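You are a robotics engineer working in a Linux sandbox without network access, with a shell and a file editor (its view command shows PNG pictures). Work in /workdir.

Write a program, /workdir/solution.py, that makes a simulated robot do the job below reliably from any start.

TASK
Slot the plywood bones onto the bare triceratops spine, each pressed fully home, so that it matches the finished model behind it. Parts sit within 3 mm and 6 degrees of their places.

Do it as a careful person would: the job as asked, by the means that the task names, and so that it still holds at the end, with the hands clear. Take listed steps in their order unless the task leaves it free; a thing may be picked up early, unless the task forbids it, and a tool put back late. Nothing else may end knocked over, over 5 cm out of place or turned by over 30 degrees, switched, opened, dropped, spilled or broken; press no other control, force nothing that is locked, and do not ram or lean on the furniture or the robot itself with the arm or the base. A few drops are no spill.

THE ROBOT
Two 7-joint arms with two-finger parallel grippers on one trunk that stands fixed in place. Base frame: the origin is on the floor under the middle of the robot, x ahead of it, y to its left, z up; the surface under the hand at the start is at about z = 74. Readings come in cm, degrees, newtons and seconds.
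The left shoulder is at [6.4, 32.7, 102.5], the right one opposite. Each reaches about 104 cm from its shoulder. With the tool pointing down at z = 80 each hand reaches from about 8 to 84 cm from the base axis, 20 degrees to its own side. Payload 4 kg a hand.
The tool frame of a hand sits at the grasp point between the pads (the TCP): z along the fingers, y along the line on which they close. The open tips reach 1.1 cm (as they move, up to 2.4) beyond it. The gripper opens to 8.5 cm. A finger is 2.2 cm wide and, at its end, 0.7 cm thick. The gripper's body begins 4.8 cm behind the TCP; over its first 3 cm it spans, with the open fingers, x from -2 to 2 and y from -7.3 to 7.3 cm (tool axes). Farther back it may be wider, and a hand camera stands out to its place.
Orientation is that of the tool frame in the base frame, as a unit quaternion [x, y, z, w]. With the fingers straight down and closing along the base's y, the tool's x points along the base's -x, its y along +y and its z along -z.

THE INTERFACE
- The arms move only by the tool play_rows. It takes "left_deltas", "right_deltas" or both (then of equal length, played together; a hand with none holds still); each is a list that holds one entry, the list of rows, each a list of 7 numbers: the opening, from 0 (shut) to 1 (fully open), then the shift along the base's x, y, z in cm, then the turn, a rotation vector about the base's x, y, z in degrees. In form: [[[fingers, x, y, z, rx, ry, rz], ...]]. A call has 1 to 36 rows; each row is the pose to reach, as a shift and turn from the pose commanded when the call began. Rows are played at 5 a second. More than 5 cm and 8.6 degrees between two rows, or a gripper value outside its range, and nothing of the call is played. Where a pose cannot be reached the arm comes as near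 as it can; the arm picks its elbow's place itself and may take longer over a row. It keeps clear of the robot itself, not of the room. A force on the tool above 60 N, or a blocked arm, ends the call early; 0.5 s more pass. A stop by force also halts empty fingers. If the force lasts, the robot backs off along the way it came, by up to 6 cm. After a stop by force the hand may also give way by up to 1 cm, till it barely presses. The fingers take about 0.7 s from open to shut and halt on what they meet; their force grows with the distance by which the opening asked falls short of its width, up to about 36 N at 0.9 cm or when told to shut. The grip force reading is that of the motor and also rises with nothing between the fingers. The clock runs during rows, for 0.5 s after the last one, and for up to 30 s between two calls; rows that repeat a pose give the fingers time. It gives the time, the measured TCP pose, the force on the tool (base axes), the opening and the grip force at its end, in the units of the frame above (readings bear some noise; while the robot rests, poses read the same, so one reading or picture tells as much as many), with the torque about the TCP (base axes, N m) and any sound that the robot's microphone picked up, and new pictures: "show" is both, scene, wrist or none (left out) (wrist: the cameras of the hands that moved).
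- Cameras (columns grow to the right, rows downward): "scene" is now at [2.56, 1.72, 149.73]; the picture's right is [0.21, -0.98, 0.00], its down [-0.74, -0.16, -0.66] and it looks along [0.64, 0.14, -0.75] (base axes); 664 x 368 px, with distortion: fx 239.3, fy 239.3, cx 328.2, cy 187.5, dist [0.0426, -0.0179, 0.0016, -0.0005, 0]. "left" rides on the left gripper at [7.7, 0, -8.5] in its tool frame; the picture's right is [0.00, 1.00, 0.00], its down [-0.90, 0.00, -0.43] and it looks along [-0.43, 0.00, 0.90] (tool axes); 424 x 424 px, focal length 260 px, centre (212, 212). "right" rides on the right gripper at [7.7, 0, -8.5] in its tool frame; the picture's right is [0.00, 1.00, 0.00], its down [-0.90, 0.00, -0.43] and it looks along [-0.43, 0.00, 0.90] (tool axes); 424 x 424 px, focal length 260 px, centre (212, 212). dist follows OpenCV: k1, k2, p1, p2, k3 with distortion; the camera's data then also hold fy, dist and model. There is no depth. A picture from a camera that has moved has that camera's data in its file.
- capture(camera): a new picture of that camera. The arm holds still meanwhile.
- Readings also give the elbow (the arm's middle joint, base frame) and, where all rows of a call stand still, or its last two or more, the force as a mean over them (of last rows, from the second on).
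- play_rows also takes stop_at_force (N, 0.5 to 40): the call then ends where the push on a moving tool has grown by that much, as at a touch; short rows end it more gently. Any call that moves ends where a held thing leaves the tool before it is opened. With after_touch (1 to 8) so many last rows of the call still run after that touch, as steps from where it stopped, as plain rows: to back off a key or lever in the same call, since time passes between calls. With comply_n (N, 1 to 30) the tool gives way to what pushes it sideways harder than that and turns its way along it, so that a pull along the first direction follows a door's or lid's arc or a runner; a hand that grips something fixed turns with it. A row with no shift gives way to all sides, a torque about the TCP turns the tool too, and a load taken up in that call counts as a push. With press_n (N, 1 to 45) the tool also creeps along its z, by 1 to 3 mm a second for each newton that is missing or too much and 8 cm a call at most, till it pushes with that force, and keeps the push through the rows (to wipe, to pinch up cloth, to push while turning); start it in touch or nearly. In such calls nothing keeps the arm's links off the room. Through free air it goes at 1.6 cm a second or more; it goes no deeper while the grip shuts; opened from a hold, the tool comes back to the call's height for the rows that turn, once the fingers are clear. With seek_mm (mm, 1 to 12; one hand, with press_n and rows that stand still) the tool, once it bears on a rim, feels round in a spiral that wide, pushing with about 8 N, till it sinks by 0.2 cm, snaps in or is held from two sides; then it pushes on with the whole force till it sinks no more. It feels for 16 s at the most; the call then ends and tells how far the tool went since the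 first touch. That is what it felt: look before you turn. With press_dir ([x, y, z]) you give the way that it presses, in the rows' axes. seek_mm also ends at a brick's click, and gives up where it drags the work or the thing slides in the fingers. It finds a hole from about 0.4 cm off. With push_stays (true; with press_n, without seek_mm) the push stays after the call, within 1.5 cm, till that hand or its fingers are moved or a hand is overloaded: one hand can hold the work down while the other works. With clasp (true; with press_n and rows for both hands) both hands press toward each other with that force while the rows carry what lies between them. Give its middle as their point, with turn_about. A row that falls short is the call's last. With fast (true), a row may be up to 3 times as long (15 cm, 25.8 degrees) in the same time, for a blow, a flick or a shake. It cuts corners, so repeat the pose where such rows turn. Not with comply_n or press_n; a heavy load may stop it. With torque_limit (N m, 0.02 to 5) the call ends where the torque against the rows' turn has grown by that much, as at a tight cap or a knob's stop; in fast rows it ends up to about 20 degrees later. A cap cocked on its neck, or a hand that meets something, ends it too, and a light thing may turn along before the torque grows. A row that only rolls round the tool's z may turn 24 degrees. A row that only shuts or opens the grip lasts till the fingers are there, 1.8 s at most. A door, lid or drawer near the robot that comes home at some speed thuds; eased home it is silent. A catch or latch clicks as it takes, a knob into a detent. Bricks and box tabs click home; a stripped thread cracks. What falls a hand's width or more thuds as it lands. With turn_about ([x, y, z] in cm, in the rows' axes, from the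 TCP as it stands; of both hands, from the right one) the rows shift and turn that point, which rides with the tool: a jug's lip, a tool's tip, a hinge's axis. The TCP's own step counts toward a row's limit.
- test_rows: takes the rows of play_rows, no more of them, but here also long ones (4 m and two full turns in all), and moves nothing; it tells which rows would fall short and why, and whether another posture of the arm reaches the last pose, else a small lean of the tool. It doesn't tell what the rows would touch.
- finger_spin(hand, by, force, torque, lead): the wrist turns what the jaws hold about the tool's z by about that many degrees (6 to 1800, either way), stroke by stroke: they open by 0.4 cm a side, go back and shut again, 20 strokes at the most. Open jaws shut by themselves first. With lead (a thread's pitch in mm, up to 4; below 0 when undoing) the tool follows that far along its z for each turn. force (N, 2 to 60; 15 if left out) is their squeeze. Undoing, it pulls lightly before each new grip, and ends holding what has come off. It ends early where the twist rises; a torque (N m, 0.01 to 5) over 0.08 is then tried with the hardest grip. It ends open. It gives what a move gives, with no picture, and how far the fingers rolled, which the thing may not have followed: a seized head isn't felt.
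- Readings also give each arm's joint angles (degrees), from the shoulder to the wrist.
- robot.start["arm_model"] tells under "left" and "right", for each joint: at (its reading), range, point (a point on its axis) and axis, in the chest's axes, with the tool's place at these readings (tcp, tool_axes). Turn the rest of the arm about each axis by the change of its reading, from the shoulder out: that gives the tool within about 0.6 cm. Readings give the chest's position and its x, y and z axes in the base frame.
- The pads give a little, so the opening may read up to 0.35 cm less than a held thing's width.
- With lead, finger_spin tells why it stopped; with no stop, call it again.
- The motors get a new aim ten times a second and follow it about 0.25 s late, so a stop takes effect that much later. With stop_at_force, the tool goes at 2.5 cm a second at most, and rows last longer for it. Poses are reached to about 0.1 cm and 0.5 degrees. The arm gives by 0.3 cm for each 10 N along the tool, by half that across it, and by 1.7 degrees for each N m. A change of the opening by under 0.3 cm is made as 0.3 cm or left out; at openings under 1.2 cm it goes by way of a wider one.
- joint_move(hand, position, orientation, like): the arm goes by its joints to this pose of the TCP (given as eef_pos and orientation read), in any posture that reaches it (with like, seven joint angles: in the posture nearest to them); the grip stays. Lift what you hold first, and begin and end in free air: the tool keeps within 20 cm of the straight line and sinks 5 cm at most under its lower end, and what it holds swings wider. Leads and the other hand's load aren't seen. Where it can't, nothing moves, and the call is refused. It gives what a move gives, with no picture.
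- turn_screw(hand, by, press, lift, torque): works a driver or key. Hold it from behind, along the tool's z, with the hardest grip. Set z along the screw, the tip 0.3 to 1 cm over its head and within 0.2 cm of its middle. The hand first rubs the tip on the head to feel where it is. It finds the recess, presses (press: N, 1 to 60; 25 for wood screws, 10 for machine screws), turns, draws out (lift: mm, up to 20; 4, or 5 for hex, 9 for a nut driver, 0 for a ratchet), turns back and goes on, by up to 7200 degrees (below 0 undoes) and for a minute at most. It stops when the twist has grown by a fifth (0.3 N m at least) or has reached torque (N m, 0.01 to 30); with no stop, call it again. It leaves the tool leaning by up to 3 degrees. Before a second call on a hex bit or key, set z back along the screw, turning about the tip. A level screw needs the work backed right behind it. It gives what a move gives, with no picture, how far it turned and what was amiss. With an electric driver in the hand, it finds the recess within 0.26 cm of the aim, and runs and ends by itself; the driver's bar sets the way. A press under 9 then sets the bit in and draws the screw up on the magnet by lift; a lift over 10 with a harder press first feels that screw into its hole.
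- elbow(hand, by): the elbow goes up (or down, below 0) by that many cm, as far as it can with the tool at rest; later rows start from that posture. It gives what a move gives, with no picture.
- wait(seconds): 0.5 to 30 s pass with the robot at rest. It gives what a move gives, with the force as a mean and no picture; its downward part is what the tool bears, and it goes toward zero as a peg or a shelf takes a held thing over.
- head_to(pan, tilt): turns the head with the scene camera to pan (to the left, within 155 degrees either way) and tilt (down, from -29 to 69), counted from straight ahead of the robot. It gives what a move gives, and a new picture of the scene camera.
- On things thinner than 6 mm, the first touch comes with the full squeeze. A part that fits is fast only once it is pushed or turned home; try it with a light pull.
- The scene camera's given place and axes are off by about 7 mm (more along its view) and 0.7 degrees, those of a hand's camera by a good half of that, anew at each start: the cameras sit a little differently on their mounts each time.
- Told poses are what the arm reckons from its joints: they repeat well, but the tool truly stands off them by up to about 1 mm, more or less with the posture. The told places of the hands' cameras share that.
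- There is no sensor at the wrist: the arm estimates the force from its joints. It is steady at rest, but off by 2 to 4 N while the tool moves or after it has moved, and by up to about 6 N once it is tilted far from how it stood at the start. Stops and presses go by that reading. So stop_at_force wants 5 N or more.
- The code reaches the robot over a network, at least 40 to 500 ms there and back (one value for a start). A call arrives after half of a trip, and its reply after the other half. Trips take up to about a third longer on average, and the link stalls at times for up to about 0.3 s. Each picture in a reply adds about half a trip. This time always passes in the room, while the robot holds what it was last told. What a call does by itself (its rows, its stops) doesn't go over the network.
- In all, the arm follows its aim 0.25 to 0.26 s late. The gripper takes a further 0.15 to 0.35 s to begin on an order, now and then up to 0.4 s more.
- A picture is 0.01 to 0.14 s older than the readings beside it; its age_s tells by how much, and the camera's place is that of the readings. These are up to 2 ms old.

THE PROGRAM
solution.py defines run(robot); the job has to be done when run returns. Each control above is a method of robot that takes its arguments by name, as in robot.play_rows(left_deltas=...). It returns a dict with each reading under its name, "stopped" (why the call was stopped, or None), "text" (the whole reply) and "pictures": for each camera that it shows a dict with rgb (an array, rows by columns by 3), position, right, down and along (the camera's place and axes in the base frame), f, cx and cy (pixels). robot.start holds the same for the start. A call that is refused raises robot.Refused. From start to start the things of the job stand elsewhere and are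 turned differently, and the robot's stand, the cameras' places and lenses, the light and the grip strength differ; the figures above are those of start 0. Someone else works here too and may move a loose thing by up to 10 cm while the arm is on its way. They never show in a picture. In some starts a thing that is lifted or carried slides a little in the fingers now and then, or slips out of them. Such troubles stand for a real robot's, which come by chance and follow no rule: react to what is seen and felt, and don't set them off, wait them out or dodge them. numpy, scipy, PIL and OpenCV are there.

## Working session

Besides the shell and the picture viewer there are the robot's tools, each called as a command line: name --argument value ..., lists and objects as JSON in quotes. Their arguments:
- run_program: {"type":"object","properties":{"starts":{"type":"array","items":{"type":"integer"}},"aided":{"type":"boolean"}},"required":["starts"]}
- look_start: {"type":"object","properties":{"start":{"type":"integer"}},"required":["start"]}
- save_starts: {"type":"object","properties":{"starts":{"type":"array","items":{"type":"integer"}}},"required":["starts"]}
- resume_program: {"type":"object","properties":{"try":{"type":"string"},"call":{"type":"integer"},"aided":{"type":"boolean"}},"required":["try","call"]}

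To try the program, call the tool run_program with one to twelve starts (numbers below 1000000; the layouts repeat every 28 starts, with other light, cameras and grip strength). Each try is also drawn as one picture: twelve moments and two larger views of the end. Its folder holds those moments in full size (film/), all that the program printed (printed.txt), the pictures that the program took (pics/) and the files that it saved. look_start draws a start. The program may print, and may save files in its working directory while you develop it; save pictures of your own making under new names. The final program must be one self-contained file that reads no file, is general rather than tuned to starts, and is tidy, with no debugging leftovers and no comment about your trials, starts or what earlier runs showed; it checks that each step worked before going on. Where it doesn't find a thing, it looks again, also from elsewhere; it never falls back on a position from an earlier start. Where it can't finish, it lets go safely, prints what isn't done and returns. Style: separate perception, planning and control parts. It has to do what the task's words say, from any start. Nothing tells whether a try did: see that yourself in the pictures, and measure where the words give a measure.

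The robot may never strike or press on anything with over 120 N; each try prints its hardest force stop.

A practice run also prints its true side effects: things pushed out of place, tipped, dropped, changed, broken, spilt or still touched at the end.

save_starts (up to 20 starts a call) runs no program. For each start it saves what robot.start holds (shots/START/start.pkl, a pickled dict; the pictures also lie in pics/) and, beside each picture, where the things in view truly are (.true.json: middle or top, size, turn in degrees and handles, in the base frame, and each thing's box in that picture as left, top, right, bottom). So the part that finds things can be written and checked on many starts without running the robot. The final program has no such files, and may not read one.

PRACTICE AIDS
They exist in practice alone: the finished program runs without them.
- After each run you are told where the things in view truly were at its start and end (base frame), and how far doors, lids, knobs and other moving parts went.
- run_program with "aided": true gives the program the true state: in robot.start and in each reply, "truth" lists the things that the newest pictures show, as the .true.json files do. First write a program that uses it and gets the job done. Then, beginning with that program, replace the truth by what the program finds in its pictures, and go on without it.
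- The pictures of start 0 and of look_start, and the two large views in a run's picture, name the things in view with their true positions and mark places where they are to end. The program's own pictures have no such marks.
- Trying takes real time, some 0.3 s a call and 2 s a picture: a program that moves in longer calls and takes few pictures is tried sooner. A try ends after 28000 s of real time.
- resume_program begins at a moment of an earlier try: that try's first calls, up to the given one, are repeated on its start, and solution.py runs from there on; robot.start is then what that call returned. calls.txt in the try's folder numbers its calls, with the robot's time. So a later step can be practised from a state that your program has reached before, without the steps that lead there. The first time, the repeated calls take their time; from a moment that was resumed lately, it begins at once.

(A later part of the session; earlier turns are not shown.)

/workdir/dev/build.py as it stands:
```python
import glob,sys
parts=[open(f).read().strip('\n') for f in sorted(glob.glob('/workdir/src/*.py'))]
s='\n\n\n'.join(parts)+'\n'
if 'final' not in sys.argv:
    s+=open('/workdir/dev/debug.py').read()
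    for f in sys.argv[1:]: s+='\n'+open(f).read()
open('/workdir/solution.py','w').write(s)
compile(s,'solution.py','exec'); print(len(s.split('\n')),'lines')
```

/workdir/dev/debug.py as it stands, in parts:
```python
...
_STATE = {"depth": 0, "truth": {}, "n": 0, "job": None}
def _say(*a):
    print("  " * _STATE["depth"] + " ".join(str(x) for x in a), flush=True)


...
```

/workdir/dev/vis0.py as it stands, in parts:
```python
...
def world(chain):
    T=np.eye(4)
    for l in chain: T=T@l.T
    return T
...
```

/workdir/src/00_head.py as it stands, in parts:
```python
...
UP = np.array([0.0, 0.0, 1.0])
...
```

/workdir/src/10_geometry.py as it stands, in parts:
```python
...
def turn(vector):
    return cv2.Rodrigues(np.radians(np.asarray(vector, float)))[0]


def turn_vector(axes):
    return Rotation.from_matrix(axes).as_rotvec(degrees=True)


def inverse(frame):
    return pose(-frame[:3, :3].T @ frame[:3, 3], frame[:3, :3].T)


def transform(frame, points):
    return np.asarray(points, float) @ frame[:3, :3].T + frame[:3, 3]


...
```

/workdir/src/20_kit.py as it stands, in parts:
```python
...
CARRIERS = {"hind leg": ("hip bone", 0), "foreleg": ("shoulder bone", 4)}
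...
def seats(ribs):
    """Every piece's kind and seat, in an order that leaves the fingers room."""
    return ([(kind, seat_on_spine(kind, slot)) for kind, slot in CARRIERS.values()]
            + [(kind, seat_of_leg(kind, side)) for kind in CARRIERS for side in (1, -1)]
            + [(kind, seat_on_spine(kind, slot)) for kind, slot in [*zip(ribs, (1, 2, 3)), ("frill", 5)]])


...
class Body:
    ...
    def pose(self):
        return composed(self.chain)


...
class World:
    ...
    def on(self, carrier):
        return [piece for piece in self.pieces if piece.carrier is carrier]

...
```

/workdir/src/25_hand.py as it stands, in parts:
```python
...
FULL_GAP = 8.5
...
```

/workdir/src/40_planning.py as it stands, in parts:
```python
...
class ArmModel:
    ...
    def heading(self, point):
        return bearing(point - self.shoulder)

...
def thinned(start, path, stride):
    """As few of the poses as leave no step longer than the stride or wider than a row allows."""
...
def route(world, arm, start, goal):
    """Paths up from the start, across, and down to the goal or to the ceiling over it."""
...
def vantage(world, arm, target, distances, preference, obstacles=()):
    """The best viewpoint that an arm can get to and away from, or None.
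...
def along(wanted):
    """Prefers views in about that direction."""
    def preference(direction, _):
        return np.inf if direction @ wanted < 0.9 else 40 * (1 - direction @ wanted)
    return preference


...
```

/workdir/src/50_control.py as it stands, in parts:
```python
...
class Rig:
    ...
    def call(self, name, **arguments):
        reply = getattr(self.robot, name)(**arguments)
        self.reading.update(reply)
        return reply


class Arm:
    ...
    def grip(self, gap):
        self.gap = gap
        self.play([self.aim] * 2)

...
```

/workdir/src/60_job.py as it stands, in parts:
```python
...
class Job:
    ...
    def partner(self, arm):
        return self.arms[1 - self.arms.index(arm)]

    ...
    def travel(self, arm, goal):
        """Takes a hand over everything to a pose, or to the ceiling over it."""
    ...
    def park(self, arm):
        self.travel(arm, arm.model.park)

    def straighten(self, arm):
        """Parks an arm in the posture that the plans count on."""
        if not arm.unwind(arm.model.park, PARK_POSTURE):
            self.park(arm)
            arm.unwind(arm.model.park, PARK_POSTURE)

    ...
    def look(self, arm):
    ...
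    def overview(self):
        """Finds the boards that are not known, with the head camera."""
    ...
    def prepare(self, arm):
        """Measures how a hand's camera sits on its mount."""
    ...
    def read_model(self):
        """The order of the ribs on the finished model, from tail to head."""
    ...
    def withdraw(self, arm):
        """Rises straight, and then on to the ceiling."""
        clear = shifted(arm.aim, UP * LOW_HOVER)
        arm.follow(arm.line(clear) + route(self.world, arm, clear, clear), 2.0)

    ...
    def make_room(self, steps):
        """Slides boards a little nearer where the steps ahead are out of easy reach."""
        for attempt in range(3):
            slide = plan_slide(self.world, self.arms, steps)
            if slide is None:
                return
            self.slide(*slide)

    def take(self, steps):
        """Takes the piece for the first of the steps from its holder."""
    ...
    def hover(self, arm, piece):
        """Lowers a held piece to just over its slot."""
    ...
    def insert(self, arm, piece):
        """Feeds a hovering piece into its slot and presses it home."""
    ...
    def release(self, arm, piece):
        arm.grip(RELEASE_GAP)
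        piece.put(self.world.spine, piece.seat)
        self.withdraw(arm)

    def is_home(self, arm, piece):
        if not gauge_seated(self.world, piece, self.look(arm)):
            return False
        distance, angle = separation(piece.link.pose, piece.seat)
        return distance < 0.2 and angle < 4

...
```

View /workdir/runs/009_start24/film.png

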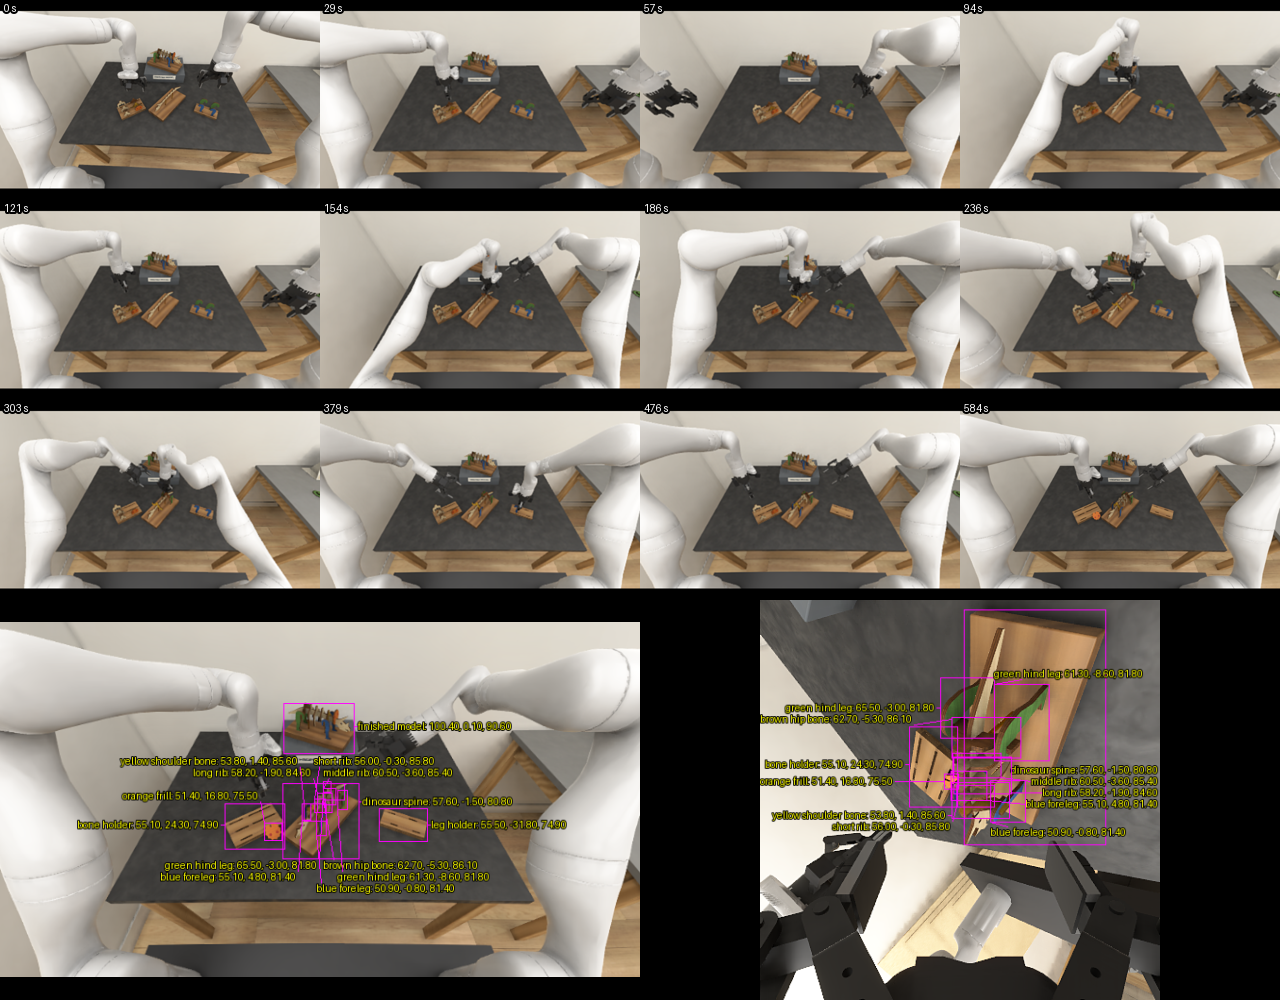

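```bash
cd /workdir && sed -n 160,186p runs/009_start19/printed.txt; sed -n 470,492p runs/009_start14/printed.txt; sed -n 672,692p runs/009_start24/printed.txt; python3 -c "
import json;d=json.load(open('shots/0/pics/000_scene.true.json'));print(json.dumps(d)[:3000])"
```

```text
      seated [-0.01  0.   -0.02 -0.    0.03  0.02]
      = True cpu 0.6
    =  cpu 0.7
  = None cpu 3.9
> assemble  
  > take  
    > sight  left bone holder [67.1 27.8 80.9]
      #49 t143 l 18r [67.02 27.75 93.88] F [-0.2  0.1  0.5] gap 8.52 [18, 46, 18, 60, -3, 74, -77] 
      #50 capture {'camera': 'left'}
      > locate  bone holder  
        fit [0.7] slack [ 0.    0.   -0.   -0.01  0.    0.  ]
        bone holder [68.35 31.93 73.99] -108.0 ERR [0.05 0.13] -0.0
        = True cpu 0.5
      =  cpu 0.6
    > pinch  left [67.  27.8 80.9]
      #51 t145 l 2r [67.03 27.75 93.88] F [-0.3  0.   0.4] gap 2.04 [18, 46, 18, 60, -3, 74, -77] 
      #52 t152 l 22r [66.97 27.77 80.89] F [0.1 0.1 0.8] gap 2.04 [18, 53, 17, 69, -4, 57, -78] 
      #53 t153 l 2r [66.96 27.77 80.9 ] F [ 0.5 -0.9 -0.5] gap 0.6 [18, 53, 17, 70, -4, 57, -77] 
      = True cpu 0.0
    #54 t155 l 5r [66.96 27.73 82.41] F [-0.8  0.6 -1.8] gap 0.6 [18, 52, 17, 69, -4, 58, -77] 
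    took shoulder bone left
    tilt 10 tool in piece [ 0.3  -0.    6.23] pad 2.1
  > hover  left shoulder bone
    #55 t159 r 17r [ 35.39 -52.17 104.97] F [ 0.5 -1.1  1.1] gap 8.52 [-17, 6, 19, 99, -2, 75, 3] 
    #56 t161 l 25r [66.95 27.82 96.49] F [-0.8  1.2  0.6] gap 0.0 [18, 44, 18, 57, -3, 78, -76] STOP stopped in row 5 (left hand): the held thing left the tool; the commanded pose is now the measured one
    TROUBLE the left arm did not get to its goal
  TROUBLE the left arm did not get to its goal
  > take  
    > sight  right leg holder [ 53.  -34.3  82.7]
      #161 t450 r 10r [ 53.   -34.44  94.78] F [ 1.6 -2.8  0.9] gap 8.51 [-15, 29, -20, 90, 10, 64, 89] 
      #162 capture {'camera': 'right'}
      > locate  leg holder  
        fit [0.73] slack [-0.    0.   -0.01 -0.    0.01  0.  ]
        leg holder [ 54.92 -29.06  73.97] -83.8 ERR [0.02 0.04] 0.2
        = True cpu 0.4
      =  cpu 0.4
    > pinch  right [ 53.  -34.4  82.7]
      #163 t452 r 2r [ 53.   -34.42  94.77] F [ 1.1 -4.4  0.5] gap 2.01 [-15, 28, -20, 90, 10, 63, 89] 
      #164 t458 r 21r [ 52.99 -34.46  82.72] F [-1.2 -1.4  0.1] gap 2.01 [-13, 38, -17, 99, 15, 45, 85] 
      #165 t460 r 2r [ 52.99 -34.46  82.73] F [-1.2 -1.3  0.2] gap 0.59 [-13, 38, -17, 99, 15, 45, 85] 
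      = True cpu 0.0
    #166 t462 r 5r [ 53.01 -34.44  84.23] F [ 1.  -1.7 -0.7] gap 0.59 [-14, 37, -18, 98, 14, 47, 86] 
    took foreleg right
    tilt 0 tool in piece [1.06 0.   8.01] pad 4.1
  > hover  right foreleg
    #167 t466 l 21r [ 43.3   31.51 101.62] F [-0.2 -0.7  1.6] gap 8.51 [-2, 1, -5, 114, 1, 50, 45] 
    #168 t470 l 14r [ 35.34  51.93 104.98] F [-0.8  0.7  0.9] gap 8.51 [-20, 6, 15, 100, -2, 75, 2] 
    #169 t473 r 19r [ 60.62 -17.56  99.54] F [-0.2 -3.1  1.2] gap 0.0 [6, 40, -20, 61, 13, 82, 70] STOP stopped in row 14 (right hand): the held thing left the tool; the commanded pose is now the measured one heard: thud
    TROUBLE the right arm did not get to its goal
  TROUBLE the right arm did not get to its goal
  > take  
    > sight  left bone holder [53.8 18.  80.6]
      #226 t569 l 12r [53.85 18.07 94.03] F [ 1.5 -1.7 -2.1] gap 8.49 [7, 32, -16, 84, 9, 65, 33] 
      #227 capture {'camera': 'left'}
      > locate  bone holder  
        fit [0.76] slack [-0.  0. -0. -0. -0. -0.]
        bone holder [55.09 24.18 74.  ] -57.5 ERR [-0.01 -0.12] 0.5
        = True cpu 0.4
      =  cpu 0.4
    > pinch  left [53.8 18.  80.6]
      #228 t572 l 2r [53.83 18.08 94.  ] F [ 1.5 -1.8 -2.3] gap 2.01 [7, 32, -16, 84, 9, 65, 33] 
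      #229 t579 l 22r [53.78 18.09 80.69] F [-0.9 -1.5 -0.4] gap 2.01 [9, 43, -13, 93, 12, 45, 31] 
      #230 t581 l 2r [53.79 18.09 80.71] F [-0.5 -1.3 -0.4] gap 0.6 [9, 42, -13, 93, 12, 45, 30] 
      = True cpu 0.0
    #231 t582 l 5r [53.79 18.02 82.17] F [-1.1 -0.7 -1.9] gap 0.6 [9, 41, -13, 93, 12, 47, 31] 
    took frill left
    tilt 0 tool in piece [0.   0.   5.92] pad 4.8
  > hover  left frill
    #232 t584 l 19r [53.74 18.09 95.06] F [ 0.  -0.3 -1. ] gap 0.0 [7, 31, -16, 84, 9, 66, 33] STOP stopped in row 5 (left hand): the held thing left the tool; the commanded pose is now the measured one
    TROUBLE the left arm did not get to its goal
  TROUBLE the left arm did not get to its goal
{"time_s": 0.0, "things": [{"name": "dinosaur spine", "centre": [68.0, 10.4, 80.8], "size": [31.1, 14.0, 13.6], "yaw": -164.0, "tilt": 0, "foot_top_z": [74.0, 87.6], "box": [324, 150, 366, 221]}, {"name": "middle rib", "centre": [66.2, 39.8, 78.1], "size": [0.6, 5.3, 6.9], "yaw": 160.0, "tilt": 0, "foot_top_z": [74.7, 81.6], "box": [267, 168, 278, 181]}, {"name": "long rib", "centre": [70.5, 38.9, 78.9], "size": [0.6, 5.9, 8.5], "yaw": 160.0, "tilt": 0, "foot_top_z": [74.7, 83.2], "box": [271, 158, 284, 174]}, {"name": "short rib", "centre": [62.0, 41.3, 77.4], "size": [0.6, 4.5, 5.5], "yaw": 160.0, "tilt": 0, "foot_top_z": [74.7, 80.2], "box": [261, 177, 271, 188]}, {"name": "brown hip bone", "centre": [67.2, 30.0, 77.3], "size": [0.6, 9.0, 5.3], "yaw": 160.0, "tilt": 0, "foot_top_z": [74.7, 80.0], "box": [287, 173, 306, 185]}, {"name": "green hind leg", "centre": [64.5, -10.8, 79.6], "size": [4.8, 0.6, 9.8], "yaw": -94.0, "tilt": 0, "foot_top_z": [74.7, 84.5], "box": [389, 187, 407, 202]}, {"name": "green hind leg", "centre": [64.0, -18.8, 79.6], "size": [4.8, 0.6, 9.8], "yaw":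 -94.0, "tilt": 0, "foot_top_z": [74.7, 84.5], "box": [410, 192, 430, 207]}, {"name": "yellow shoulder bone", "centre": [63.1, 31.5, 77.3], "size": [0.6, 9.0, 5.3], "yaw": 160.0, "tilt": 0, "foot_top_z": [74.7, 80.0], "box": [281, 179, 299, 192]}, {"name": "blue foreleg", "centre": [59.6, -10.4, 79.3], "size": [4.6, 0.6, 9.2], "yaw": -94.0, "tilt": 0, "foot_top_z": [74.7, 83.9], "box": [391, 198, 402, 214]}, {"name": "blue foreleg", "centre": [59.0, -18.4, 79.3], "size": [4.6, 0.6, 9.2], "yaw": -94.0, "tilt": 0, "foot_top_z": [74.7, 83.9], "box": [413, 203, 425, 219]}, {"name": "orange frill", "centre": [58.8, 32.5, 77.7], "size": [0.6, 6.0, 6.1], "yaw": 160.0, "tilt": 0, "foot_top_z": [74.7, 80.8], "box": [277, 184, 289, 198]}, {"name": "leg holder", "centre": [61.8, -14.6, 74.9], "size": [16.0, 7.8, 1.8], "yaw": -94.0, "tilt": 0, "foot_top_z": [74.0, 75.8], "box": [382, 198, 429, 226]}, {"name": "bone holder", "centre": [64.5, 35.2, 74.9], "size": [19.0, 11.6, 1.8], "yaw": -110.0, "tilt": 0, "foot_top_z": [74.0, 75.8], "box": [256, 167, 309, 204]}]}
```

```bash
cd /workdir && cat > dev/d1.py <<'EOF'
# practice only: lets pieces go on the way, to gather pictures of loose pieces
_DROPS = []


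def _snapshot(job):
    w = job.world
    return dict(boards={b.name: b.link.pose.copy() for b in w.boards}, table=w.table_top,
                pieces=[(p.kind, getattr(p.carrier, "name", None) or p.carrier.hand, p.link.pose.copy()) for p in w.pieces])


def _gather(job, arm, piece, last, natural):
    w = job.world
    w.pieces.remove(piece)
    rec = dict(kind=piece.kind, last=last, hand=arm.hand, views=[], natural=natural)
    arm.gap = FULL_GAP
    job.withdraw(arm)

    def shoot(a, target, pref, dist):
        a.gap = FULL_GAP
        tool = vantage(w, a, target, dist, pref)
        if tool is None:
            return False
        job.travel(a, tool)
        v = job.look(a)
        rec["views"].append(dict(picture=job.rig.reading["pictures"][a.hand], mount=a.mount.pose.copy(), mask=v.mask.copy(), hand=a.hand,
                                 truth=job.rig.reading.get("truth")))
        return True
    job.park(job.partner(arm))
    target = np.r_[last[:2, 3], 75]
    shoot(arm, target, along(-UP), (42, 36))
    known = [transform(p.pose, p.plate.middle) for p in w.pieces if p.kind == piece.kind] + _STATE.setdefault("loose", {}).get(piece.kind, [])
    cands = [t for t in rec["views"][0]["truth"] if t["name"].endswith(piece.kind)
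             and all(np.linalg.norm(k - t["centre"]) > 1.0 for k in known)] if rec["views"] else []
    if cands:
        rec["true"] = min(cands, key=lambda t: np.linalg.norm(target - t["centre"]))
        target = np.array(rec["true"]["centre"], float)
        _STATE["loose"].setdefault(piece.kind, []).append(target)
    _say("LOOSE", piece.kind, "from", last[:3, 3], rec.get("true"))
    head = arm.model.heading(target)
    for az in (0, -75, 75, 150, -150):
        d = turn(UP * (head + az)) @ (np.cos(np.radians(55)), 0, -np.sin(np.radians(55)))
        if len(rec["views"]) < 5:
            shoot(arm, target, along(d), (27, 31))
    rec["world"] = _snapshot(job)
    _DROPS.append(rec)
    _pickle.dump(_DROPS, open("drops.pkl", "wb"))


def _run(self):
    rng = np.random.default_rng(int(abs(self.rig.reading["left_eef_pos"][0] * 1000 + self.rig.reading["right_eef_pos"][1] * 100)))
    for arm in self.arms:
        self.straighten(arm)
    self.overview()
    for arm in self.arms:
        self.prepare(arm)
    steps = seats(self.read_model())
    self.make_room(steps)
    for index in range(len(steps)):
        kind = steps[index][0]
        arm = piece = None
        try:
            arm, piece = self.take(steps[index:])
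            no_carrier = kind in CARRIERS and not any(b.kind == CARRIERS[kind][0] for b in self.world.on(self.world.spine))
            if no_carrier or rng.random() < (0.3 if index < 2 else 0.5):
                goal = self.world.spine.link.pose @ piece.seat @ inverse(piece.link.pose)
                self.park(self.partner(arm))
                poses = []
                for leg in route(self.world, arm, arm.aim, goal):
                    poses += thinned(poses[-1] if poses else arm.aim, leg, 3.0) + leg[-1:]
                poses += poses[-1:] * 3
                cut = int(rng.integers(1, len(poses) - 2))
                poses = poses[:cut + 3][:36]
                rows = [np.r_[0.3 * (i >= cut), t[:3, 3] - arm.aim[:3, 3], turn_vector(t[:3, :3] @ arm.aim[:3, :3].T)].tolist() for i, t in enumerate(poses)]
                r = self.rig.call("play_rows", **{arm.hand + "_deltas": [rows]})
                arm.aim = arm.link.pose = arm.tool
                _gather(self, arm, piece, piece.pose @ pose(piece.plate.middle), bool(r["stopped"]))
            else:
                self.hover(arm, piece)
                self.insert(arm, piece)
                self.release(arm, piece)
                self.is_home(self.partner(arm), piece)
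        except Trouble as trouble:
            print("Not done:", trouble)
            if arm and self.world.on(arm):
                natural = not arm.holding
                arm.aim = arm.tool
                self.withdraw(arm)
                arm.grip(3.0)
                _gather(self, arm, piece, piece.pose @ pose(piece.plate.middle), natural)


Job.run = _run
EOF
python3 dev/build.py dev/d1.py
```

```text
1903 lines
```

run_program --starts '[0,1,3,6,9,10,13,16,20,22,23,27]' --aided true

```text
start 0: the program ran to its end; ended at 709 s after 275 calls; force stops 0; side effects: none; picture: runs/010_start0/film.png
truly, at the start (base frame, cm): dinosaur spine middle [68.0, 10.4, 80.8], turned -164.0 degrees; middle rib middle [66.2, 39.8, 78.1], turned 160.0 degrees; long rib middle [70.5, 38.9, 78.9], turned 160.0 degrees; short rib middle [62.0, 41.3, 77.4], turned 160.0 degrees; brown hip bone middle [67.2, 30.0, 77.3], turned 160.0 degrees; green hind leg middle [64.5, -10.8, 79.6], turned -94.0 degrees; green hind leg middle [64.0, -18.8, 79.6], turned -94.0 degrees; yellow shoulder bone middle [63.1, 31.5, 77.3], turned 160.0 degrees; blue foreleg middle [59.6, -10.4, 79.3], turned -94.0 degrees; blue foreleg middle [59.0, -18.4, 79.3], turned -94.0 degrees; orange frill middle [58.8, 32.5, 77.7], turned 160.0 degrees; leg holder middle [61.8, -14.6, 74.9], turned -94.0 degrees; bone holder middle [64.5, 35.2, 74.9], turned -110.0 degrees
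truly, at the end (base frame, cm): dinosaur spine middle [70.8, 4.9, 80.8], turned 176.0 degrees; middle rib middle [69.5, 38.8, 76.1], turned 59.0 degrees; long rib middle [71.5, 4.9, 84.6], turned -4.0 degrees; short rib middle [68.7, 5.1, 85.8], turned -4.0 degrees; brown hip bone middle [77.1, 24.2, 74.3], turned 0.0 degrees; green hind leg middle [66.0, -10.9, 77.0], turned -127.0 degrees; green hind leg middle [58.0, -18.2, 80.7], turned -96.0 degrees; yellow shoulder bone middle [65.9, 5.3, 85.6], turned -4.0 degrees; blue foreleg middle [65.2, 8.8, 81.4], turned 176.0 degrees; blue foreleg middle [57.4, -18.3, 79.3], turned -96.0 degrees; orange frill middle [58.9, 32.4, 77.7], turned 160.0 degrees; bone holder middle [64.6, 35.2, 74.9], turned -110.0 degrees
  short rib 
    fit [0.66] slack [-0.    0.01 -0.    0.    0.01  0.02]
    seated [-0.01 -0.    0.01 -0.   -0.07  0.01]
    = True cpu 0.8
  =  cpu 0.8
> take  
  > sight  left bone holder [58.8 32.6 80.6]
    #254 t665 l 21r [59.73 30.21 93.94] F [-1.7  1.1 -1.5] gap 8.51 [6, 36, 6, 76, -4, 68, -55] 
    #255 t667 l 4r [58.85 32.56 93.96] F [-0.2  0.6 -1.1] gap 8.51 [6, 34, 10, 79, -6, 67, -65] 
    #256 capture {'camera': 'left'}
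    > locate  bone holder  
      fit [0.72] slack [-0.   -0.    0.01  0.   -0.01 -0.  ]
      bone holder [64.56 35.17 74.02] -110.5 ERR [ 0.06 -0.03] -0.5
      = True cpu 0.4
    =  cpu 0.4
  > pinch  left [58.9 32.5 80.6]
    #257 t669 l 2r [58.85 32.54 93.93] F [-0.3  0.6 -1.3] gap 1.96 [6, 34, 10, 79, -6, 67, -65] 
    #258 t676 l 22r [58.93 32.56 80.64] F [-0.4 -1.3 -0.1] gap 1.96 [5, 44, 7, 88, -7, 48, -64] 
    #259 t677 l 2r [58.92 32.56 80.65] F [-0.9 -1.2  0.1] gap 0.59 [5, 44, 7, 88, -7, 48, -64] 
    = True cpu 0.0
  #260 t679 l 5r [58.97 32.56 82.1 ] F [-0.2 -1.   0.5] gap 0.59 [5, 43, 8, 87, -7, 50, -64] 
  took frill left
  tilt 0 tool in piece [0.   0.   5.92] pad 4.8
> park  right
  #261 t684 r 21r [ 41.65 -30.76 102.67] F [-1.  -0.5 -1.2] gap 8.48 [23, -4, 18, 117, 3, 50, 55] 
  #262 t688 r 16r [ 35.37 -51.92 104.97] F [-1.   0.2 -0.2] gap 8.48 [0, 6, 38, 100, -4, 75, 5] 
#263 t689 l 5r [58.92 32.49 96.7 ] F [-0.4  2.4 -1.8] gap 2.6 [6, 33, 9, 76, -5, 72, -66]  heard: thud
> withdraw  left
  #264 t691 l 4r [58.92 32.47 99.51] F [-1.8  0.9  0.2] gap 8.51 [6, 32, 10, 72, -5, 76, -66] 
> park  right
#265 t693 l 6r [ 57.72  30.35 106.15] F [-1.4  1.8 -1. ] gap 8.51 [26, 23, 14, 80, 19, 71, -78] 
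#266 capture {'camera': 'left'}
LOOSE frill from [58.86 32.47 93.83] {'name': 'orange frill', 'centre': [58.9, 32.4, 77.7], 'size': [0.6, 6.0, 6.1], 'yaw': 160.0, 'tilt': 0, 'foot_top_z': [74.7, 80.8]}
#267 t696 l 11r [49.23 33.37 95.55] F [-0.3  0.3 -3. ] gap 8.51 [33, 12, 27, 118, 17, 33, -140] 
#268 capture {'camera': 'left'}
#269 t698 l 8r [55.52 40.11 96.19] F [ 0.1  1.4 -0.4] gap 8.51 [-18, 24, -7, 93, -6, 54, -75] 
#270 capture {'camera': 'left'}
#271 t703 l 20r [55.52 27.93 96.16] F [-1.4  0.9  0. ] gap 8.51 [-15, 28, -36, 93, 26, 57, 23] 
#272 t705 l 8r [55.52 24.8  96.19] F [-0.8  2.2  1.7] gap 8.51 [-13, 31, -42, 92, 35, 62, 50] 
#273 capture {'camera': 'left'}
#274 t709 l 13r [66.39 27.48 95.95] F [-1.7 -1.7 -0.9] gap 8.51 [3, 53, -20, 42, 24, 95, -2] 
#275 capture {'camera': 'left'}
CPU 86 calls 275 t 708.8

start 1: the program ran to its end; ended at 597 s after 241 calls; force stops 0; side effects: none; picture: runs/010_start1/film.png
truly, at the start (base frame, cm): dinosaur spine middle [57.8, -3.2, 80.8], turned 2.0 degrees; middle rib middle [49.9, 25.5, 78.1], turned -147.0 degrees; long rib middle [53.2, 28.5, 78.9], turned -147.0 degrees; short rib middle [46.2, 23.1, 77.4], turned -147.0 degrees; brown hip bone middle [58.3, 20.5, 77.3], turned -147.0 degrees; green hind leg middle [71.4, -29.5, 79.6], turned -64.0 degrees; green hind leg middle [74.9, -36.7, 79.6], turned -64.0 degrees; yellow shoulder bone middle [54.6, 18.1, 77.3], turned -147.0 degrees; blue foreleg middle [66.9, -31.6, 79.3], turned -64.0 degrees; blue foreleg middle [70.4, -38.8, 79.3], turned -64.0 degrees; orange frill middle [51.2, 15.3, 77.7], turned -147.0 degrees; bone holder middle [52.5, 21.4, 74.9], turned -57.0 degrees
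truly, at the end (base frame, cm): dinosaur spine middle [57.8, -3.2, 80.8], turned 2.0 degrees; middle rib middle [56.1, 7.8, 74.3], turned 9.0 degrees; long rib middle [56.6, -3.7, 80.9], turned -175.0 degrees; short rib middle [59.3, 12.1, 74.3], turned -173.0 degrees; brown hip bone middle [60.5, 22.0, 75.4], turned 33.0 degrees; green hind leg middle [66.3, -23.1, 74.3], turned 95.0 degrees; green hind leg middle [58.3, -36.8, 74.3], turned -116.0 degrees; yellow shoulder bone middle [62.6, -3.0, 85.6], turned -178.0 degrees; blue foreleg middle [62.3, -13.9, 74.3], turned 46.0 degrees; blue foreleg middle [63.4, 0.5, 81.4], turned 3.0 degrees; orange frill middle [58.6, 7.2, 74.9], turned 171.0 degrees; bone holder middle [52.4, 21.4, 74.9], turned -57.0 degrees; finished model middle [96.1, 0.2, 90.6], turned -116.0 degrees; leg holder middle [71.1, -34.0, 74.9], turned -65.0 degrees
, 3, 52, 9, 80, -3] 
#218 capture {'camera': 'left'}
> take  
  > sight  right bone holder [51.  15.3 80.6]
    #219 t544 l 17r [ 35.41  52.04 104.99] F [ 1.2 -0.7  0.2] gap 8.51 [-8, 6, 29, 100, -3, 75, 4] 
    #220 t549 r 22r [49.96 10.49 94.78] F [ 0.7 -0.7  1. ] gap 8.47 [50, 48, 13, 53, -10, 81, 72] 
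    #221 t550 r 4r [51.07 15.38 93.93] F [-0.3  0.7  0.7] gap 8.47 [50, 56, 10, 37, -9, 88, 79] 
    #222 capture {'camera': 'right'}
    > locate  bone holder  
      fit [0.67] slack [-0.  0. -0.  0.  0.  0.]
      bone holder [52.29 21.35 73.99] -57.1 ERR [-0.11 -0.05] -0.1
      = True cpu 0.4
    =  cpu 0.5
  > pinch  right [51.  15.2 80.6]
    #223 t553 r 2r [51.07 15.37 93.95] F [-0.3  0.7  0.3] gap 2.0 [50, 56, 10, 37, -9, 88, 80] 
    #224 t560 r 22r [51.12 15.25 80.67] F [ 0.7 -0.4  0.7] gap 2.0 [51, 61, 11, 50, -10, 70, 81] 
    #225 t561 r 2r [51.12 15.25 80.66] F [ 1.2 -0.3  0.8] gap 0.59 [51, 61, 11, 50, -10, 69, 81] 
    = True cpu 0.0
  #226 t563 r 5r [51.1  15.24 82.16] F [ 0.6 -1.1 -1. ] gap 0.59 [51, 60, 11, 50, -10, 71, 81] 
  took frill right
  tilt 0 tool in piece [0.   0.   5.92] pad 4.8
> park  left
#227 t566 r 13r [62.2   1.75 97.47] F [-0.8 -1.1  1.2] gap 2.6 [35, 56, 15, 31, -12, 95, 73]  heard: thud
> withdraw  right
  #228 t567 r 4r [ 62.23   1.71 100.31] F [ 1.5 -0.8  1.3] gap 8.51 [34, 56, 15, 24, -12, 100, 72] 
> park  left
#229 t569 r 6r [ 62.23  -0.76 106.2 ] F [ 0.6 -1.8  1.4] gap 8.51 [22, 42, 6, 47, -27, 84, 74] 
#230 capture {'camera': 'right'}
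LOOSE frill from [62.12  1.69 94.56] {'name': 'orange frill', 'centre': [58.6, 7.2, 74.9], 'size': [0.6, 6.0, 6.1], 'yaw': 171.0, 'tilt': 84, 'foot_top_z': [73.8, 76.0]}
#231 t574 r 21r [55.33  1.15 96.87] F [ 0.  -0.9  1.7] gap 8.51 [59, 40, 46, 74, -32, 68, -72] 
#232 t577 r 9r [53.15  1.81 93.9 ] F [ 0.8 -1.8  1.6] gap 8.51 [71, 46, 60, 79, -37, 66, -117] 
#233 capture {'camera': 'right'}
#234 t582 r 20r [51.59  7.51 93.86] F [-1.2 -0.9 -0.6] gap 8.51 [59, 43, 25, 66, -7, 67, 0] 
#235 t586 r 18r [50.39 12.04 93.85] F [-1.3 -2.9  0.8] gap 8.51 [52, 48, 1, 54, 12, 76, 96] 
#236 capture {'camera': 'right'}
#237 t591 r 20r [57.93  3.   93.9 ] F [-1.5  0.6  2.2] gap 8.51 [47, 43, 26, 66, -22, 66, -14] 
#238 t594 r 10r [60.68 -0.26 93.91] F [ 0.  -0.9 -0.6] gap 8.51 [45, 45, 35, 66, -34, 68, -54] 
#239 capture {'camera': 'right'}
#240 t597 r 11r [64.13  4.53 94.34] F [ 0.6 -1.4  2.3] gap 8.51 [34, 55, 20, 39, -28, 83, -6] 
#241 capture {'camera': 'right'}
CPU 52 calls 241 t 597.0

start 3: the program ran to its end; ended at 678 s after 258 calls; force stops 0; side effects: none; picture: runs/010_start3/film.png
truly, at the start (base frame, cm): dinosaur spine middle [61.2, -5.6, 80.8], turned -64.0 degrees; middle rib middle [59.6, 28.3, 78.1], turned -171.0 degrees; long rib middle [63.8, 29.7, 78.9], turned -171.0 degrees; short rib middle [55.3, 27.6, 77.4], turned -171.0 degrees; brown hip bone middle [65.3, 20.3, 77.3], turned -171.0 degrees; green hind leg middle [57.6, -32.8, 79.6], turned -101.0 degrees; green hind leg middle [56.1, -40.6, 79.6], turned -101.0 degrees; yellow shoulder bone middle [60.9, 19.6, 77.3], turned -171.0 degrees; blue foreleg middle [52.7, -31.8, 79.3], turned -101.0 degrees; blue foreleg middle [51.2, -39.7, 79.3], turned -101.0 degrees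; orange frill middle [56.7, 18.5, 77.7], turned -171.0 degrees; leg holder middle [54.4, -36.2, 74.9], turned -101.0 degrees; bone holder middle [60.3, 23.6, 74.9], turned -81.0 degrees
truly, at the end (base frame, cm): dinosaur spine middle [61.2, -5.7, 80.8], turned -64.0 degrees; middle rib middle [57.4, 6.5, 77.1], turned -131.0 degrees; long rib middle [60.9, -5.0, 84.6], turned -64.0 degrees; short rib middle [62.1, -7.5, 85.8], turned -64.0 degrees; brown hip bone middle [63.1, 19.7, 76.1], turned 119.0 degrees; green hind leg middle [52.2, -13.7, 74.3], turned -166.0 degrees; green hind leg middle [50.3, 20.1, 74.3], turned -161.0 degrees; yellow shoulder bone middle [63.4, -10.0, 85.6], turned -64.0 degrees; blue foreleg middle [60.7, -12.4, 81.4], turned -63.0 degrees; blue foreleg middle [63.8, -15.0, 78.5], turned -70.0 degrees; orange frill middle [64.3, -12.1, 86.6], turned 115.0 degrees; finished model middle [90.8, -5.9, 90.6], turned -116.0 degrees; leg holder middle [54.3, -36.2, 74.9], turned -101.0 degrees
 0.6 [20, 41, 4, 73, -5, 55, 12] STOP stopped in row 9 (right hand): the force on the tool changed by as much as was asked; the commanded pose now lies on the row's line, as far along as the tool got
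  #239 t638 r 4r [ 64.89 -13.16  91.87] F [ 1.1 -1.5 -0.3] gap 0.6 [20, 40, 4, 72, -5, 57, 12] 
  #240 capture {'camera': 'right'}
  #241 capture {'camera': 'left'}
  > gauge  frill  
    fit [0.61] slack [-0.05  0.07 -0.03  0.06  0.01 -0.14]
    spine [61.34 -5.79 74.02] -63.6 ERR [ 0.14 -0.09] 0.4
    grip [ 0.14 -0.02 -0.04  0.09 -0.79  0.08] mounted [ 0.  -0.1  0.1] [-0.2 -0.  -0. ]
    piece off seat [-0.01 -0.01  2.81  0.02  0.    0.11]
    = True cpu 1.8
  #242 t644 r 16r [ 64.89 -13.17  90.92] F [ 0.9 -1.4 -0.1] gap 0.6 [20, 41, 4, 73, -5, 55, 12] STOP stopped in row 9 (right hand): the force on the tool changed by as much as was asked; the commanded pose now lies on the row's line, as far along as the tool got
  #243 t645 r 4r [ 64.81 -13.17  91.9 ] F [ 0.7 -2.1 -1.6] gap 0.6 [20, 40, 4, 72, -5, 56, 12] 
  TROUBLE the frill does not go into its slot
Not done: the frill does not go into its slot
> withdraw  right
  #244 t648 r 7r [ 64.85 -13.15  97.46] F [ 1.  -0.3 -1.3] gap 0.6 [20, 38, 4, 66, -5, 65, 11] 
#245 t649 r 2r [ 64.85 -13.15  97.45] F [ 1.  -0.3 -1.3] gap 3.0 [20, 38, 4, 66, -5, 65, 11] 
> withdraw  right
  #246 t651 r 4r [ 64.79 -13.13 100.29] F [ 1.  -0.6 -1.2] gap 8.52 [20, 37, 4, 63, -4, 70, 11] 
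> park  left
  #247 t655 l 15r [ 35.27  52.16 104.96] F [ 1.2 -1.1 -0.7] gap 8.48 [8, 7, 48, 100, -6, 75, 8] 
#248 t657 r 4r [ 62.69 -14.3  106.14] F [ 1.7 -0.6 -0.8] gap 8.52 [16, 23, 1, 79, -8, 55, 18] 
#249 capture {'camera': 'right'}
LOOSE frill from [ 64.97 -13.1   94.52] {'name': 'orange frill', 'centre': [64.3, -12.1, 86.6], 'size': [0.6, 6.0, 6.1], 'yaw': 115.0, 'tilt': 44, 'foot_top_z': [84.1, 89.1]}
#250 t662 r 15r [ 57.66 -16.77 100.93] F [ 1.3 -1.1  0.7] gap 8.52 [-21, 25, -32, 96, -20, 43, 126] 
#251 capture {'camera': 'right'}
#252 t665 r 8r [ 59.47  -7.06 101.44] F [ 1.1 -1.4 -0.3] gap 8.52 [28, 37, -6, 62, 15, 76, 84] 
#253 capture {'camera': 'right'}
#254 t670 r 20r [ 62.5  -15.61 101.6 ] F [-0.4 -0.1 -0.4] gap 8.52 [26, 34, 20, 66, -17, 73, -29] 
#255 t673 r 10r [ 63.67 -18.66 101.65] F [1.6 0.1 0.5] gap 8.52 [24, 36, 29, 65, -28, 77, -70] 
#256 capture {'camera': 'right'}
#257 t677 r 13r [ 68.2  -15.44 102.14] F [ 1.1 -1.6  1. ] gap 8.52 [13, 49, 12, 37, -21, 93, -7] 
#258 capture {'camera': 'right'}
CPU 61 calls 258 t 677.0

start 6: the program ran to its end; ended at 601 s after 233 calls; force stops 0; side effects: none; picture: runs/010_start6/film.png
truly, at the start (base frame, cm): dinosaur spine middle [58.1, 5.7, 80.8], turned -105.0 degrees; middle rib middle [65.7, 39.5, 78.1], turned 152.0 degrees; long rib middle [69.9, 38.1, 78.9], turned 152.0 degrees; short rib middle [61.8, 41.6, 77.4], turned 152.0 degrees; brown hip bone middle [65.5, 29.7, 77.3], turned 152.0 degrees; green hind leg middle [67.3, -21.8, 79.6], turned -61.0 degrees; green hind leg middle [71.2, -28.9, 79.6], turned -61.0 degrees; yellow shoulder bone middle [61.6, 31.7, 77.3], turned 152.0 degrees; blue foreleg middle [62.9, -24.2, 79.3], turned -61.0 degrees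; blue foreleg middle [66.8, -31.3, 79.3], turned -61.0 degrees; orange frill middle [57.4, 33.4, 77.7], turned 152.0 degrees; bone holder middle [63.4, 35.3, 74.9], turned -118.0 degrees; leg holder middle [67.0, -26.5, 74.9], turned -61.0 degrees
truly, at the end (base frame, cm): dinosaur spine middle [58.1, 5.7, 80.8], turned -105.0 degrees; middle rib middle [58.3, 23.8, 74.3], turned 135.0 degrees; long rib middle [58.3, 6.5, 84.8], turned 75.0 degrees; short rib middle [57.6, 3.8, 85.8], turned 75.0 degrees; brown hip bone middle [59.8, 11.9, 86.1], turned 75.0 degrees; green hind leg middle [66.1, 0.5, 74.3], turned 176.0 degrees; green hind leg middle [76.8, -20.0, 74.3], turned -62.0 degrees; yellow shoulder bone middle [56.9, 1.1, 85.6], turned 75.0 degrees; blue foreleg middle [60.0, -0.8, 81.4], turned -105.0 degrees; blue foreleg middle [78.7, -20.4, 74.9], turned -36.0 degrees; orange frill middle [56.0, -2.2, 86.1], turned 75.0 degrees; leg holder middle [66.9, -26.6, 74.9], turned -61.0 degrees; finished model middle [91.1, 5.2, 90.6], turned -116.0 degrees; bone holder middle [63.5, 35.2, 74.9], turned -118.0 degrees
6 t564 l 2r [57.63 33.3  80.62] F [-1.   0.3 -1.3] gap 0.61 [2, 43, 4, 90, -4, 47, -58] 
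    = True cpu 0.0
  #217 t566 l 5r [57.61 33.26 82.07] F [-0.3  0.7 -1.6] gap 0.61 [2, 42, 4, 90, -4, 49, -58] 
  took frill left
  tilt 0 tool in piece [0.   0.   5.92] pad 4.8
> hover  left frill
  #218 t570 r 16r [ 35.45 -51.97 105.02] F [0.9 1.2 0.6] gap 8.51 [-12, 6, 24, 99, -3, 75, 4] 
  #219 t575 l 22r [56.01 -2.3  97.42] F [-1.2  0.2 -0.6] gap 0.61 [30, 46, -12, 51, 9, 83, -25] 
  > watch  left frill
    #220 t578 r 12r [ 57.52 -17.65  99.9 ] F [-1.6  1.  -1.6] gap 8.51 [6, 33, 15, 81, -43, 77, -54] 
  #221 capture {'camera': 'left'}
  #222 capture {'camera': 'right'}
  > gauge  frill  
    fit [0.64] slack [ 0.01 -0.01 -0.04  0.05 -0.03  0.04]
    spine [58.1   5.5  74.01] -105.3 ERR [ 0.  -0.2] -0.3
    grip [-0.02  0.03 -0.07 -0.09  0.6  -0.04] mounted [-0.  0.  0.] [ 0.   0.1 -0.2]
    piece off seat [ 0.03 -0.03  8.37  0.06  0.77  0.69]
    = True cpu 1.6
  #223 t585 l 17r [56.12 -2.37 91.87] F [ 0.4 -0.5  0.7] gap 0.61 [29, 49, -14, 56, 10, 76, -25] 
> insert  left frill
  #224 capture {'camera': 'left'}
  #225 capture {'camera': 'right'}
  > gauge  frill  
    fit [0.55] slack [ 0.01 -0.01 -0.02  0.04 -0.02  0.04]
    spine [58.09  5.51 74.  ] -105.3 ERR [-0.01 -0.19] -0.3
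    grip [ 0.    0.03 -0.05 -0.1  -0.02 -0.03] mounted [0.  0.1 0. ] [-0.  -0.1 -0.1]
    piece off seat [-0.02  0.02  2.86  0.02 -0.62 -0.15]
    = True cpu 1.7
  #226 t591 l 16r [56.04 -2.35 89.12] F [-1.5 -2.   1. ] gap 0.61 [29, 50, -13, 60, 11, 72, -26] 
  > press left 
    #227 t592 l 2r [56.04 -2.35 89.11] F [-3.4 -0.5  8. ] gap 0.61 [29, 50, -13, 60, 11, 72, -26] 
    #228 t594 l 2r [56.02 -2.35 89.1 ] F [-3.6  0.2 14.6] gap 0.61 [29, 49, -13, 60, 11, 71, -26] 
    #229 t595 l 2r [56.01 -2.33 89.02] F [-4.   3.  20.6] gap 0.61 [29, 50, -13, 60, 11, 71, -26]  heard: snap
    = True cpu 0.0
  #230 t597 l 7r [56.02 -2.33 89.02] F [-0.2 -1.4 -0.7] gap 0.61 [29, 50, -13, 60, 11, 71, -26] 
  = True cpu 1.7
> release  left frill
  #231 t599 l 2r [56.02 -2.33 89.01] F [-0.4 -1.2 -1.5] gap 1.48 [29, 50, -13, 60, 11, 71, -26] 
  > withdraw  left
    #232 t601 l 7r [56.01 -2.29 93.94] F [ 0.4 -1.4 -0.5] gap 1.48 [30, 47, -13, 55, 10, 78, -25] 
> is_home  right frill
  #233 capture {'camera': 'right'}
  > gauge_seated  frill 
    fit [0.61] slack [-0.    0.02 -0.01  0.    0.    0.01]
    seated [ 0.01  0.01 -0.01 -0.04  0.38  0.03]
    = True cpu 0.8
  =  cpu 0.8
CPU 58 calls 233 t 600.9

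start 9: the program ran to its end; ended at 646 s after 248 calls; force stops 0; side effects: none; picture: runs/010_start9/film.png
truly, at the start (base frame, cm): dinosaur spine middle [70.9, 2.1, 80.8], turned -94.0 degrees; middle rib middle [56.2, 35.5, 78.1], turned -169.0 degrees; long rib middle [60.4, 37.0, 78.9], turned -169.0 degrees; short rib middle [51.9, 34.7, 77.4], turned -169.0 degrees; brown hip bone middle [62.1, 27.7, 77.3], turned -169.0 degrees; green hind leg middle [71.3, -23.2, 79.6], turned -62.0 degrees; green hind leg middle [75.1, -30.3, 79.6], turned -62.0 degrees; yellow shoulder bone middle [57.8, 26.9, 77.3], turned -169.0 degrees; blue foreleg middle [66.9, -25.6, 79.3], turned -62.0 degrees; blue foreleg middle [70.7, -32.6, 79.3], turned -62.0 degrees; orange frill middle [53.6, 25.6, 77.7], turned -169.0 degrees; bone holder middle [57.1, 30.8, 74.9], turned -79.0 degrees
truly, at the end (base frame, cm): dinosaur spine middle [67.2, 1.8, 80.8], turned -94.0 degrees; middle rib middle [67.5, 5.3, 85.4], turned -94.0 degrees; long rib middle [67.3, 2.5, 84.8], turned -94.0 degrees; short rib middle [67.1, -0.3, 85.8], turned -94.0 degrees; brown hip bone middle [57.4, 17.8, 75.1], turned 139.0 degrees; green hind leg middle [73.2, -28.7, 77.6], turned -75.0 degrees; green hind leg middle [68.8, -9.8, 79.1], turned -98.0 degrees; yellow shoulder bone middle [66.9, -3.1, 85.6], turned -94.0 degrees; blue foreleg middle [61.4, -19.9, 74.3], turned 152.0 degrees; blue foreleg middle [63.3, -3.8, 81.4], turned -94.0 degrees; orange frill middle [66.5, -7.3, 86.8], turned -94.0 degrees; leg holder middle [71.0, -27.9, 74.9], turned -62.0 degrees; finished model middle [100.4, 4.8, 90.6], turned -116.0 degrees
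#227 t597 l 2r [66.89 -0.29 89.45] F [ 0.2 -1.  -0.6] gap 1.47 [28, 58, -6, 41, 8, 76, -28] 
  > withdraw  left
    #228 t599 l 6r [66.87 -0.33 94.02] F [ 1.4 -1.4 -2.5] gap 1.47 [28, 57, -6, 35, 8, 83, -27] 
> is_home  right short rib
  #229 capture {'camera': 'right'}
  > gauge_seated  short rib 
    fit [0.53] slack [-0.03  0.03 -0.02  0.   -0.02 -0.03]
    seated [ 0.    0.   -0.    0.02  0.26  0.  ]
    = True cpu 0.7
  =  cpu 0.7
> take  
  > sight  left bone holder [53.6 25.8 80.6]
    #230 t604 l 13r [53.57 25.73 93.9 ] F [ 0.6 -0.9 -0.6] gap 8.47 [-20, 32, -35, 92, 10, 58, 65] 
    #231 capture {'camera': 'left'}
    > locate  bone holder  
      fit [0.64] slack [ 0.  0. -0. -0.  0.  0.]
      bone holder [57.22 30.89 73.99] -80.0 ERR [0.12 0.09] -0.0
      = True cpu 0.4
    =  cpu 0.4
  > pinch  left [53.6 25.8 80.6]
    #232 t607 l 2r [53.6  25.73 93.88] F [ 0.  -0.7 -0.3] gap 1.96 [-20, 32, -35, 92, 10, 58, 65] 
    #233 t614 l 22r [53.6  25.78 80.58] F [ 1.3 -1.1 -1.3] gap 1.96 [-16, 43, -29, 100, 16, 39, 63] 
    #234 t616 l 2r [53.58 25.78 80.58] F [ 1.2 -1.2 -1.3] gap 0.59 [-16, 43, -29, 100, 16, 39, 63] 
    = True cpu 0.0
  #235 t617 l 5r [53.61 25.74 82.12] F [ 1.  -0.6 -0.8] gap 0.59 [-17, 42, -30, 99, 15, 41, 63] 
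  took frill left
  tilt 10 tool in piece [-0.11  0.    5.91] pad 5.0
> park  right
  #236 t621 r 13r [ 35.34 -52.09 105.01] F [-0.6  1.2 -0.4] gap 8.5 [-17, 6, 18, 100, -2, 75, 3] 
#237 t627 l 23r [66.58 -6.3  97.39] F [-0.3 -0.6 -1.4] gap 2.59 [34, 60, -8, 22, 12, 89, -32] 
> withdraw  left
  #238 t629 l 6r [ 66.52  -6.29 100.17] F [ 2.2 -0.2 -0.8] gap 8.5 [34, 60, -8, 18, 12, 93, -31] 
> park  right
#239 t631 l 4r [ 64.12  -6.32 106.08] F [-0.2  0.7 -2. ] gap 8.5 [39, 43, -3, 44, 18, 74, -43] 
#240 capture {'camera': 'left'}
LOOSE frill from [66.76 -6.25 94.54] {'name': 'orange frill', 'centre': [66.5, -7.3, 86.8], 'size': [0.6, 6.0, 6.1], 'yaw': -94.0, 'tilt': 28, 'foot_top_z': [83.9, 89.7]}
#241 t634 l 9r [ 57.36  -4.57 100.14] F [ 2.6 -0.2 -1.9] gap 8.5 [73, 32, 33, 92, 28, 32, -114] 
#242 capture {'camera': 'left'}
#243 t637 l 8r [ 66.64   0.23 101.4 ] F [ 0.9 -1.4 -1. ] gap 8.5 [13, 42, -20, 57, 0, 62, -56] 
#244 capture {'camera': 'left'}
#245 t643 l 23r [ 58.35 -11.11 100.58] F [ 1.9  1.1 -2. ] gap 8.5 [41, 40, -20, 68, 48, 61, 0] 
#246 capture {'camera': 'left'}
#247 t646 l 7r [ 62.44 -10.11 102.43] F [-0.3  0.7 -2.8] gap 8.5 [37, 47, -20, 46, 34, 74, -9] 
#248 capture {'camera': 'left'}
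CPU 73 calls 248 t 645.8

start 10: the program ran to its end; ended at 106 s after 33 calls; force stops 0; side effects: none; picture: runs/010_start10/film.png
truly, at the start (base frame, cm): dinosaur spine middle [70.2, -2.0, 80.8], turned -135.0 degrees; middle rib middle [74.3, 34.8, 78.1], turned -178.0 degrees; long rib middle [78.6, 35.6, 78.9], turned -178.0 degrees; short rib middle [69.9, 34.6, 77.4], turned -178.0 degrees; brown hip bone middle [79.0, 26.1, 77.3], turned -178.0 degrees; green hind leg middle [62.4, -29.4, 79.6], turned -52.0 degrees; green hind leg middle [67.3, -35.7, 79.6], turned -52.0 degrees; yellow shoulder bone middle [74.6, 26.0, 77.3], turned -178.0 degrees; blue foreleg middle [58.4, -32.4, 79.3], turned -52.0 degrees; blue foreleg middle [63.3, -38.8, 79.3], turned -52.0 degrees; orange frill middle [70.2, 25.3, 77.7], turned -178.0 degrees; bone holder middle [74.4, 30.0, 74.9], turned -88.0 degrees; leg holder middle [62.8, -34.1, 74.9], turned -52.0 degrees
truly, at the end (base frame, cm): dinosaur spine middle [70.2, -2.0, 80.8], turned -135.0 degrees; middle rib middle [74.3, 34.8, 78.1], turned -178.0 degrees; long rib middle [78.6, 35.6, 78.9], turned -178.0 degrees; short rib middle [69.9, 34.6, 77.4], turned -178.0 degrees; brown hip bone middle [79.0, 26.1, 77.3], turned -178.0 degrees; green hind leg middle [62.4, -29.4, 79.6], turned -52.0 degrees; green hind leg middle [67.3, -35.7, 79.6], turned -52.0 degrees; yellow shoulder bone middle [74.6, 26.0, 77.3], turned -178.0 degrees; blue foreleg middle [58.4, -32.4, 79.3], turned -52.0 degrees; blue foreleg middle [63.3, -38.8, 79.3], turned -52.0 degrees; orange frill middle [70.2, 25.3, 77.7], turned -178.0 degrees; leg holder middle [62.8, -34.1, 74.9], turned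 -52.0 degrees
     #24 t81 r 17r [66.26 18.61 98.28] F [ 2.1 -1.3 -1.8] gap 8.51 [46, 49, 5, 53, 5, 46, -61] 
      #25 capture {'camera': 'right'}
      > locate  leg holder  
        fit [0.07 0.02 0.02 0.03] slack [0. 0. 0. 0. 0. 0.]
        leg holder [71. 27. 74.] 100.0
        = False cpu 2.0
    > park  left
    > park  right
      #26 t88 r 20r [ 35.42 -52.07 105.04] F [ 1.4 -0.4 -0.6] gap 8.51 [-14, 6, 22, 99, -2, 75, 3] 
    > overview 
      #27 head_to {'pan': 0, 'tilt': 50}
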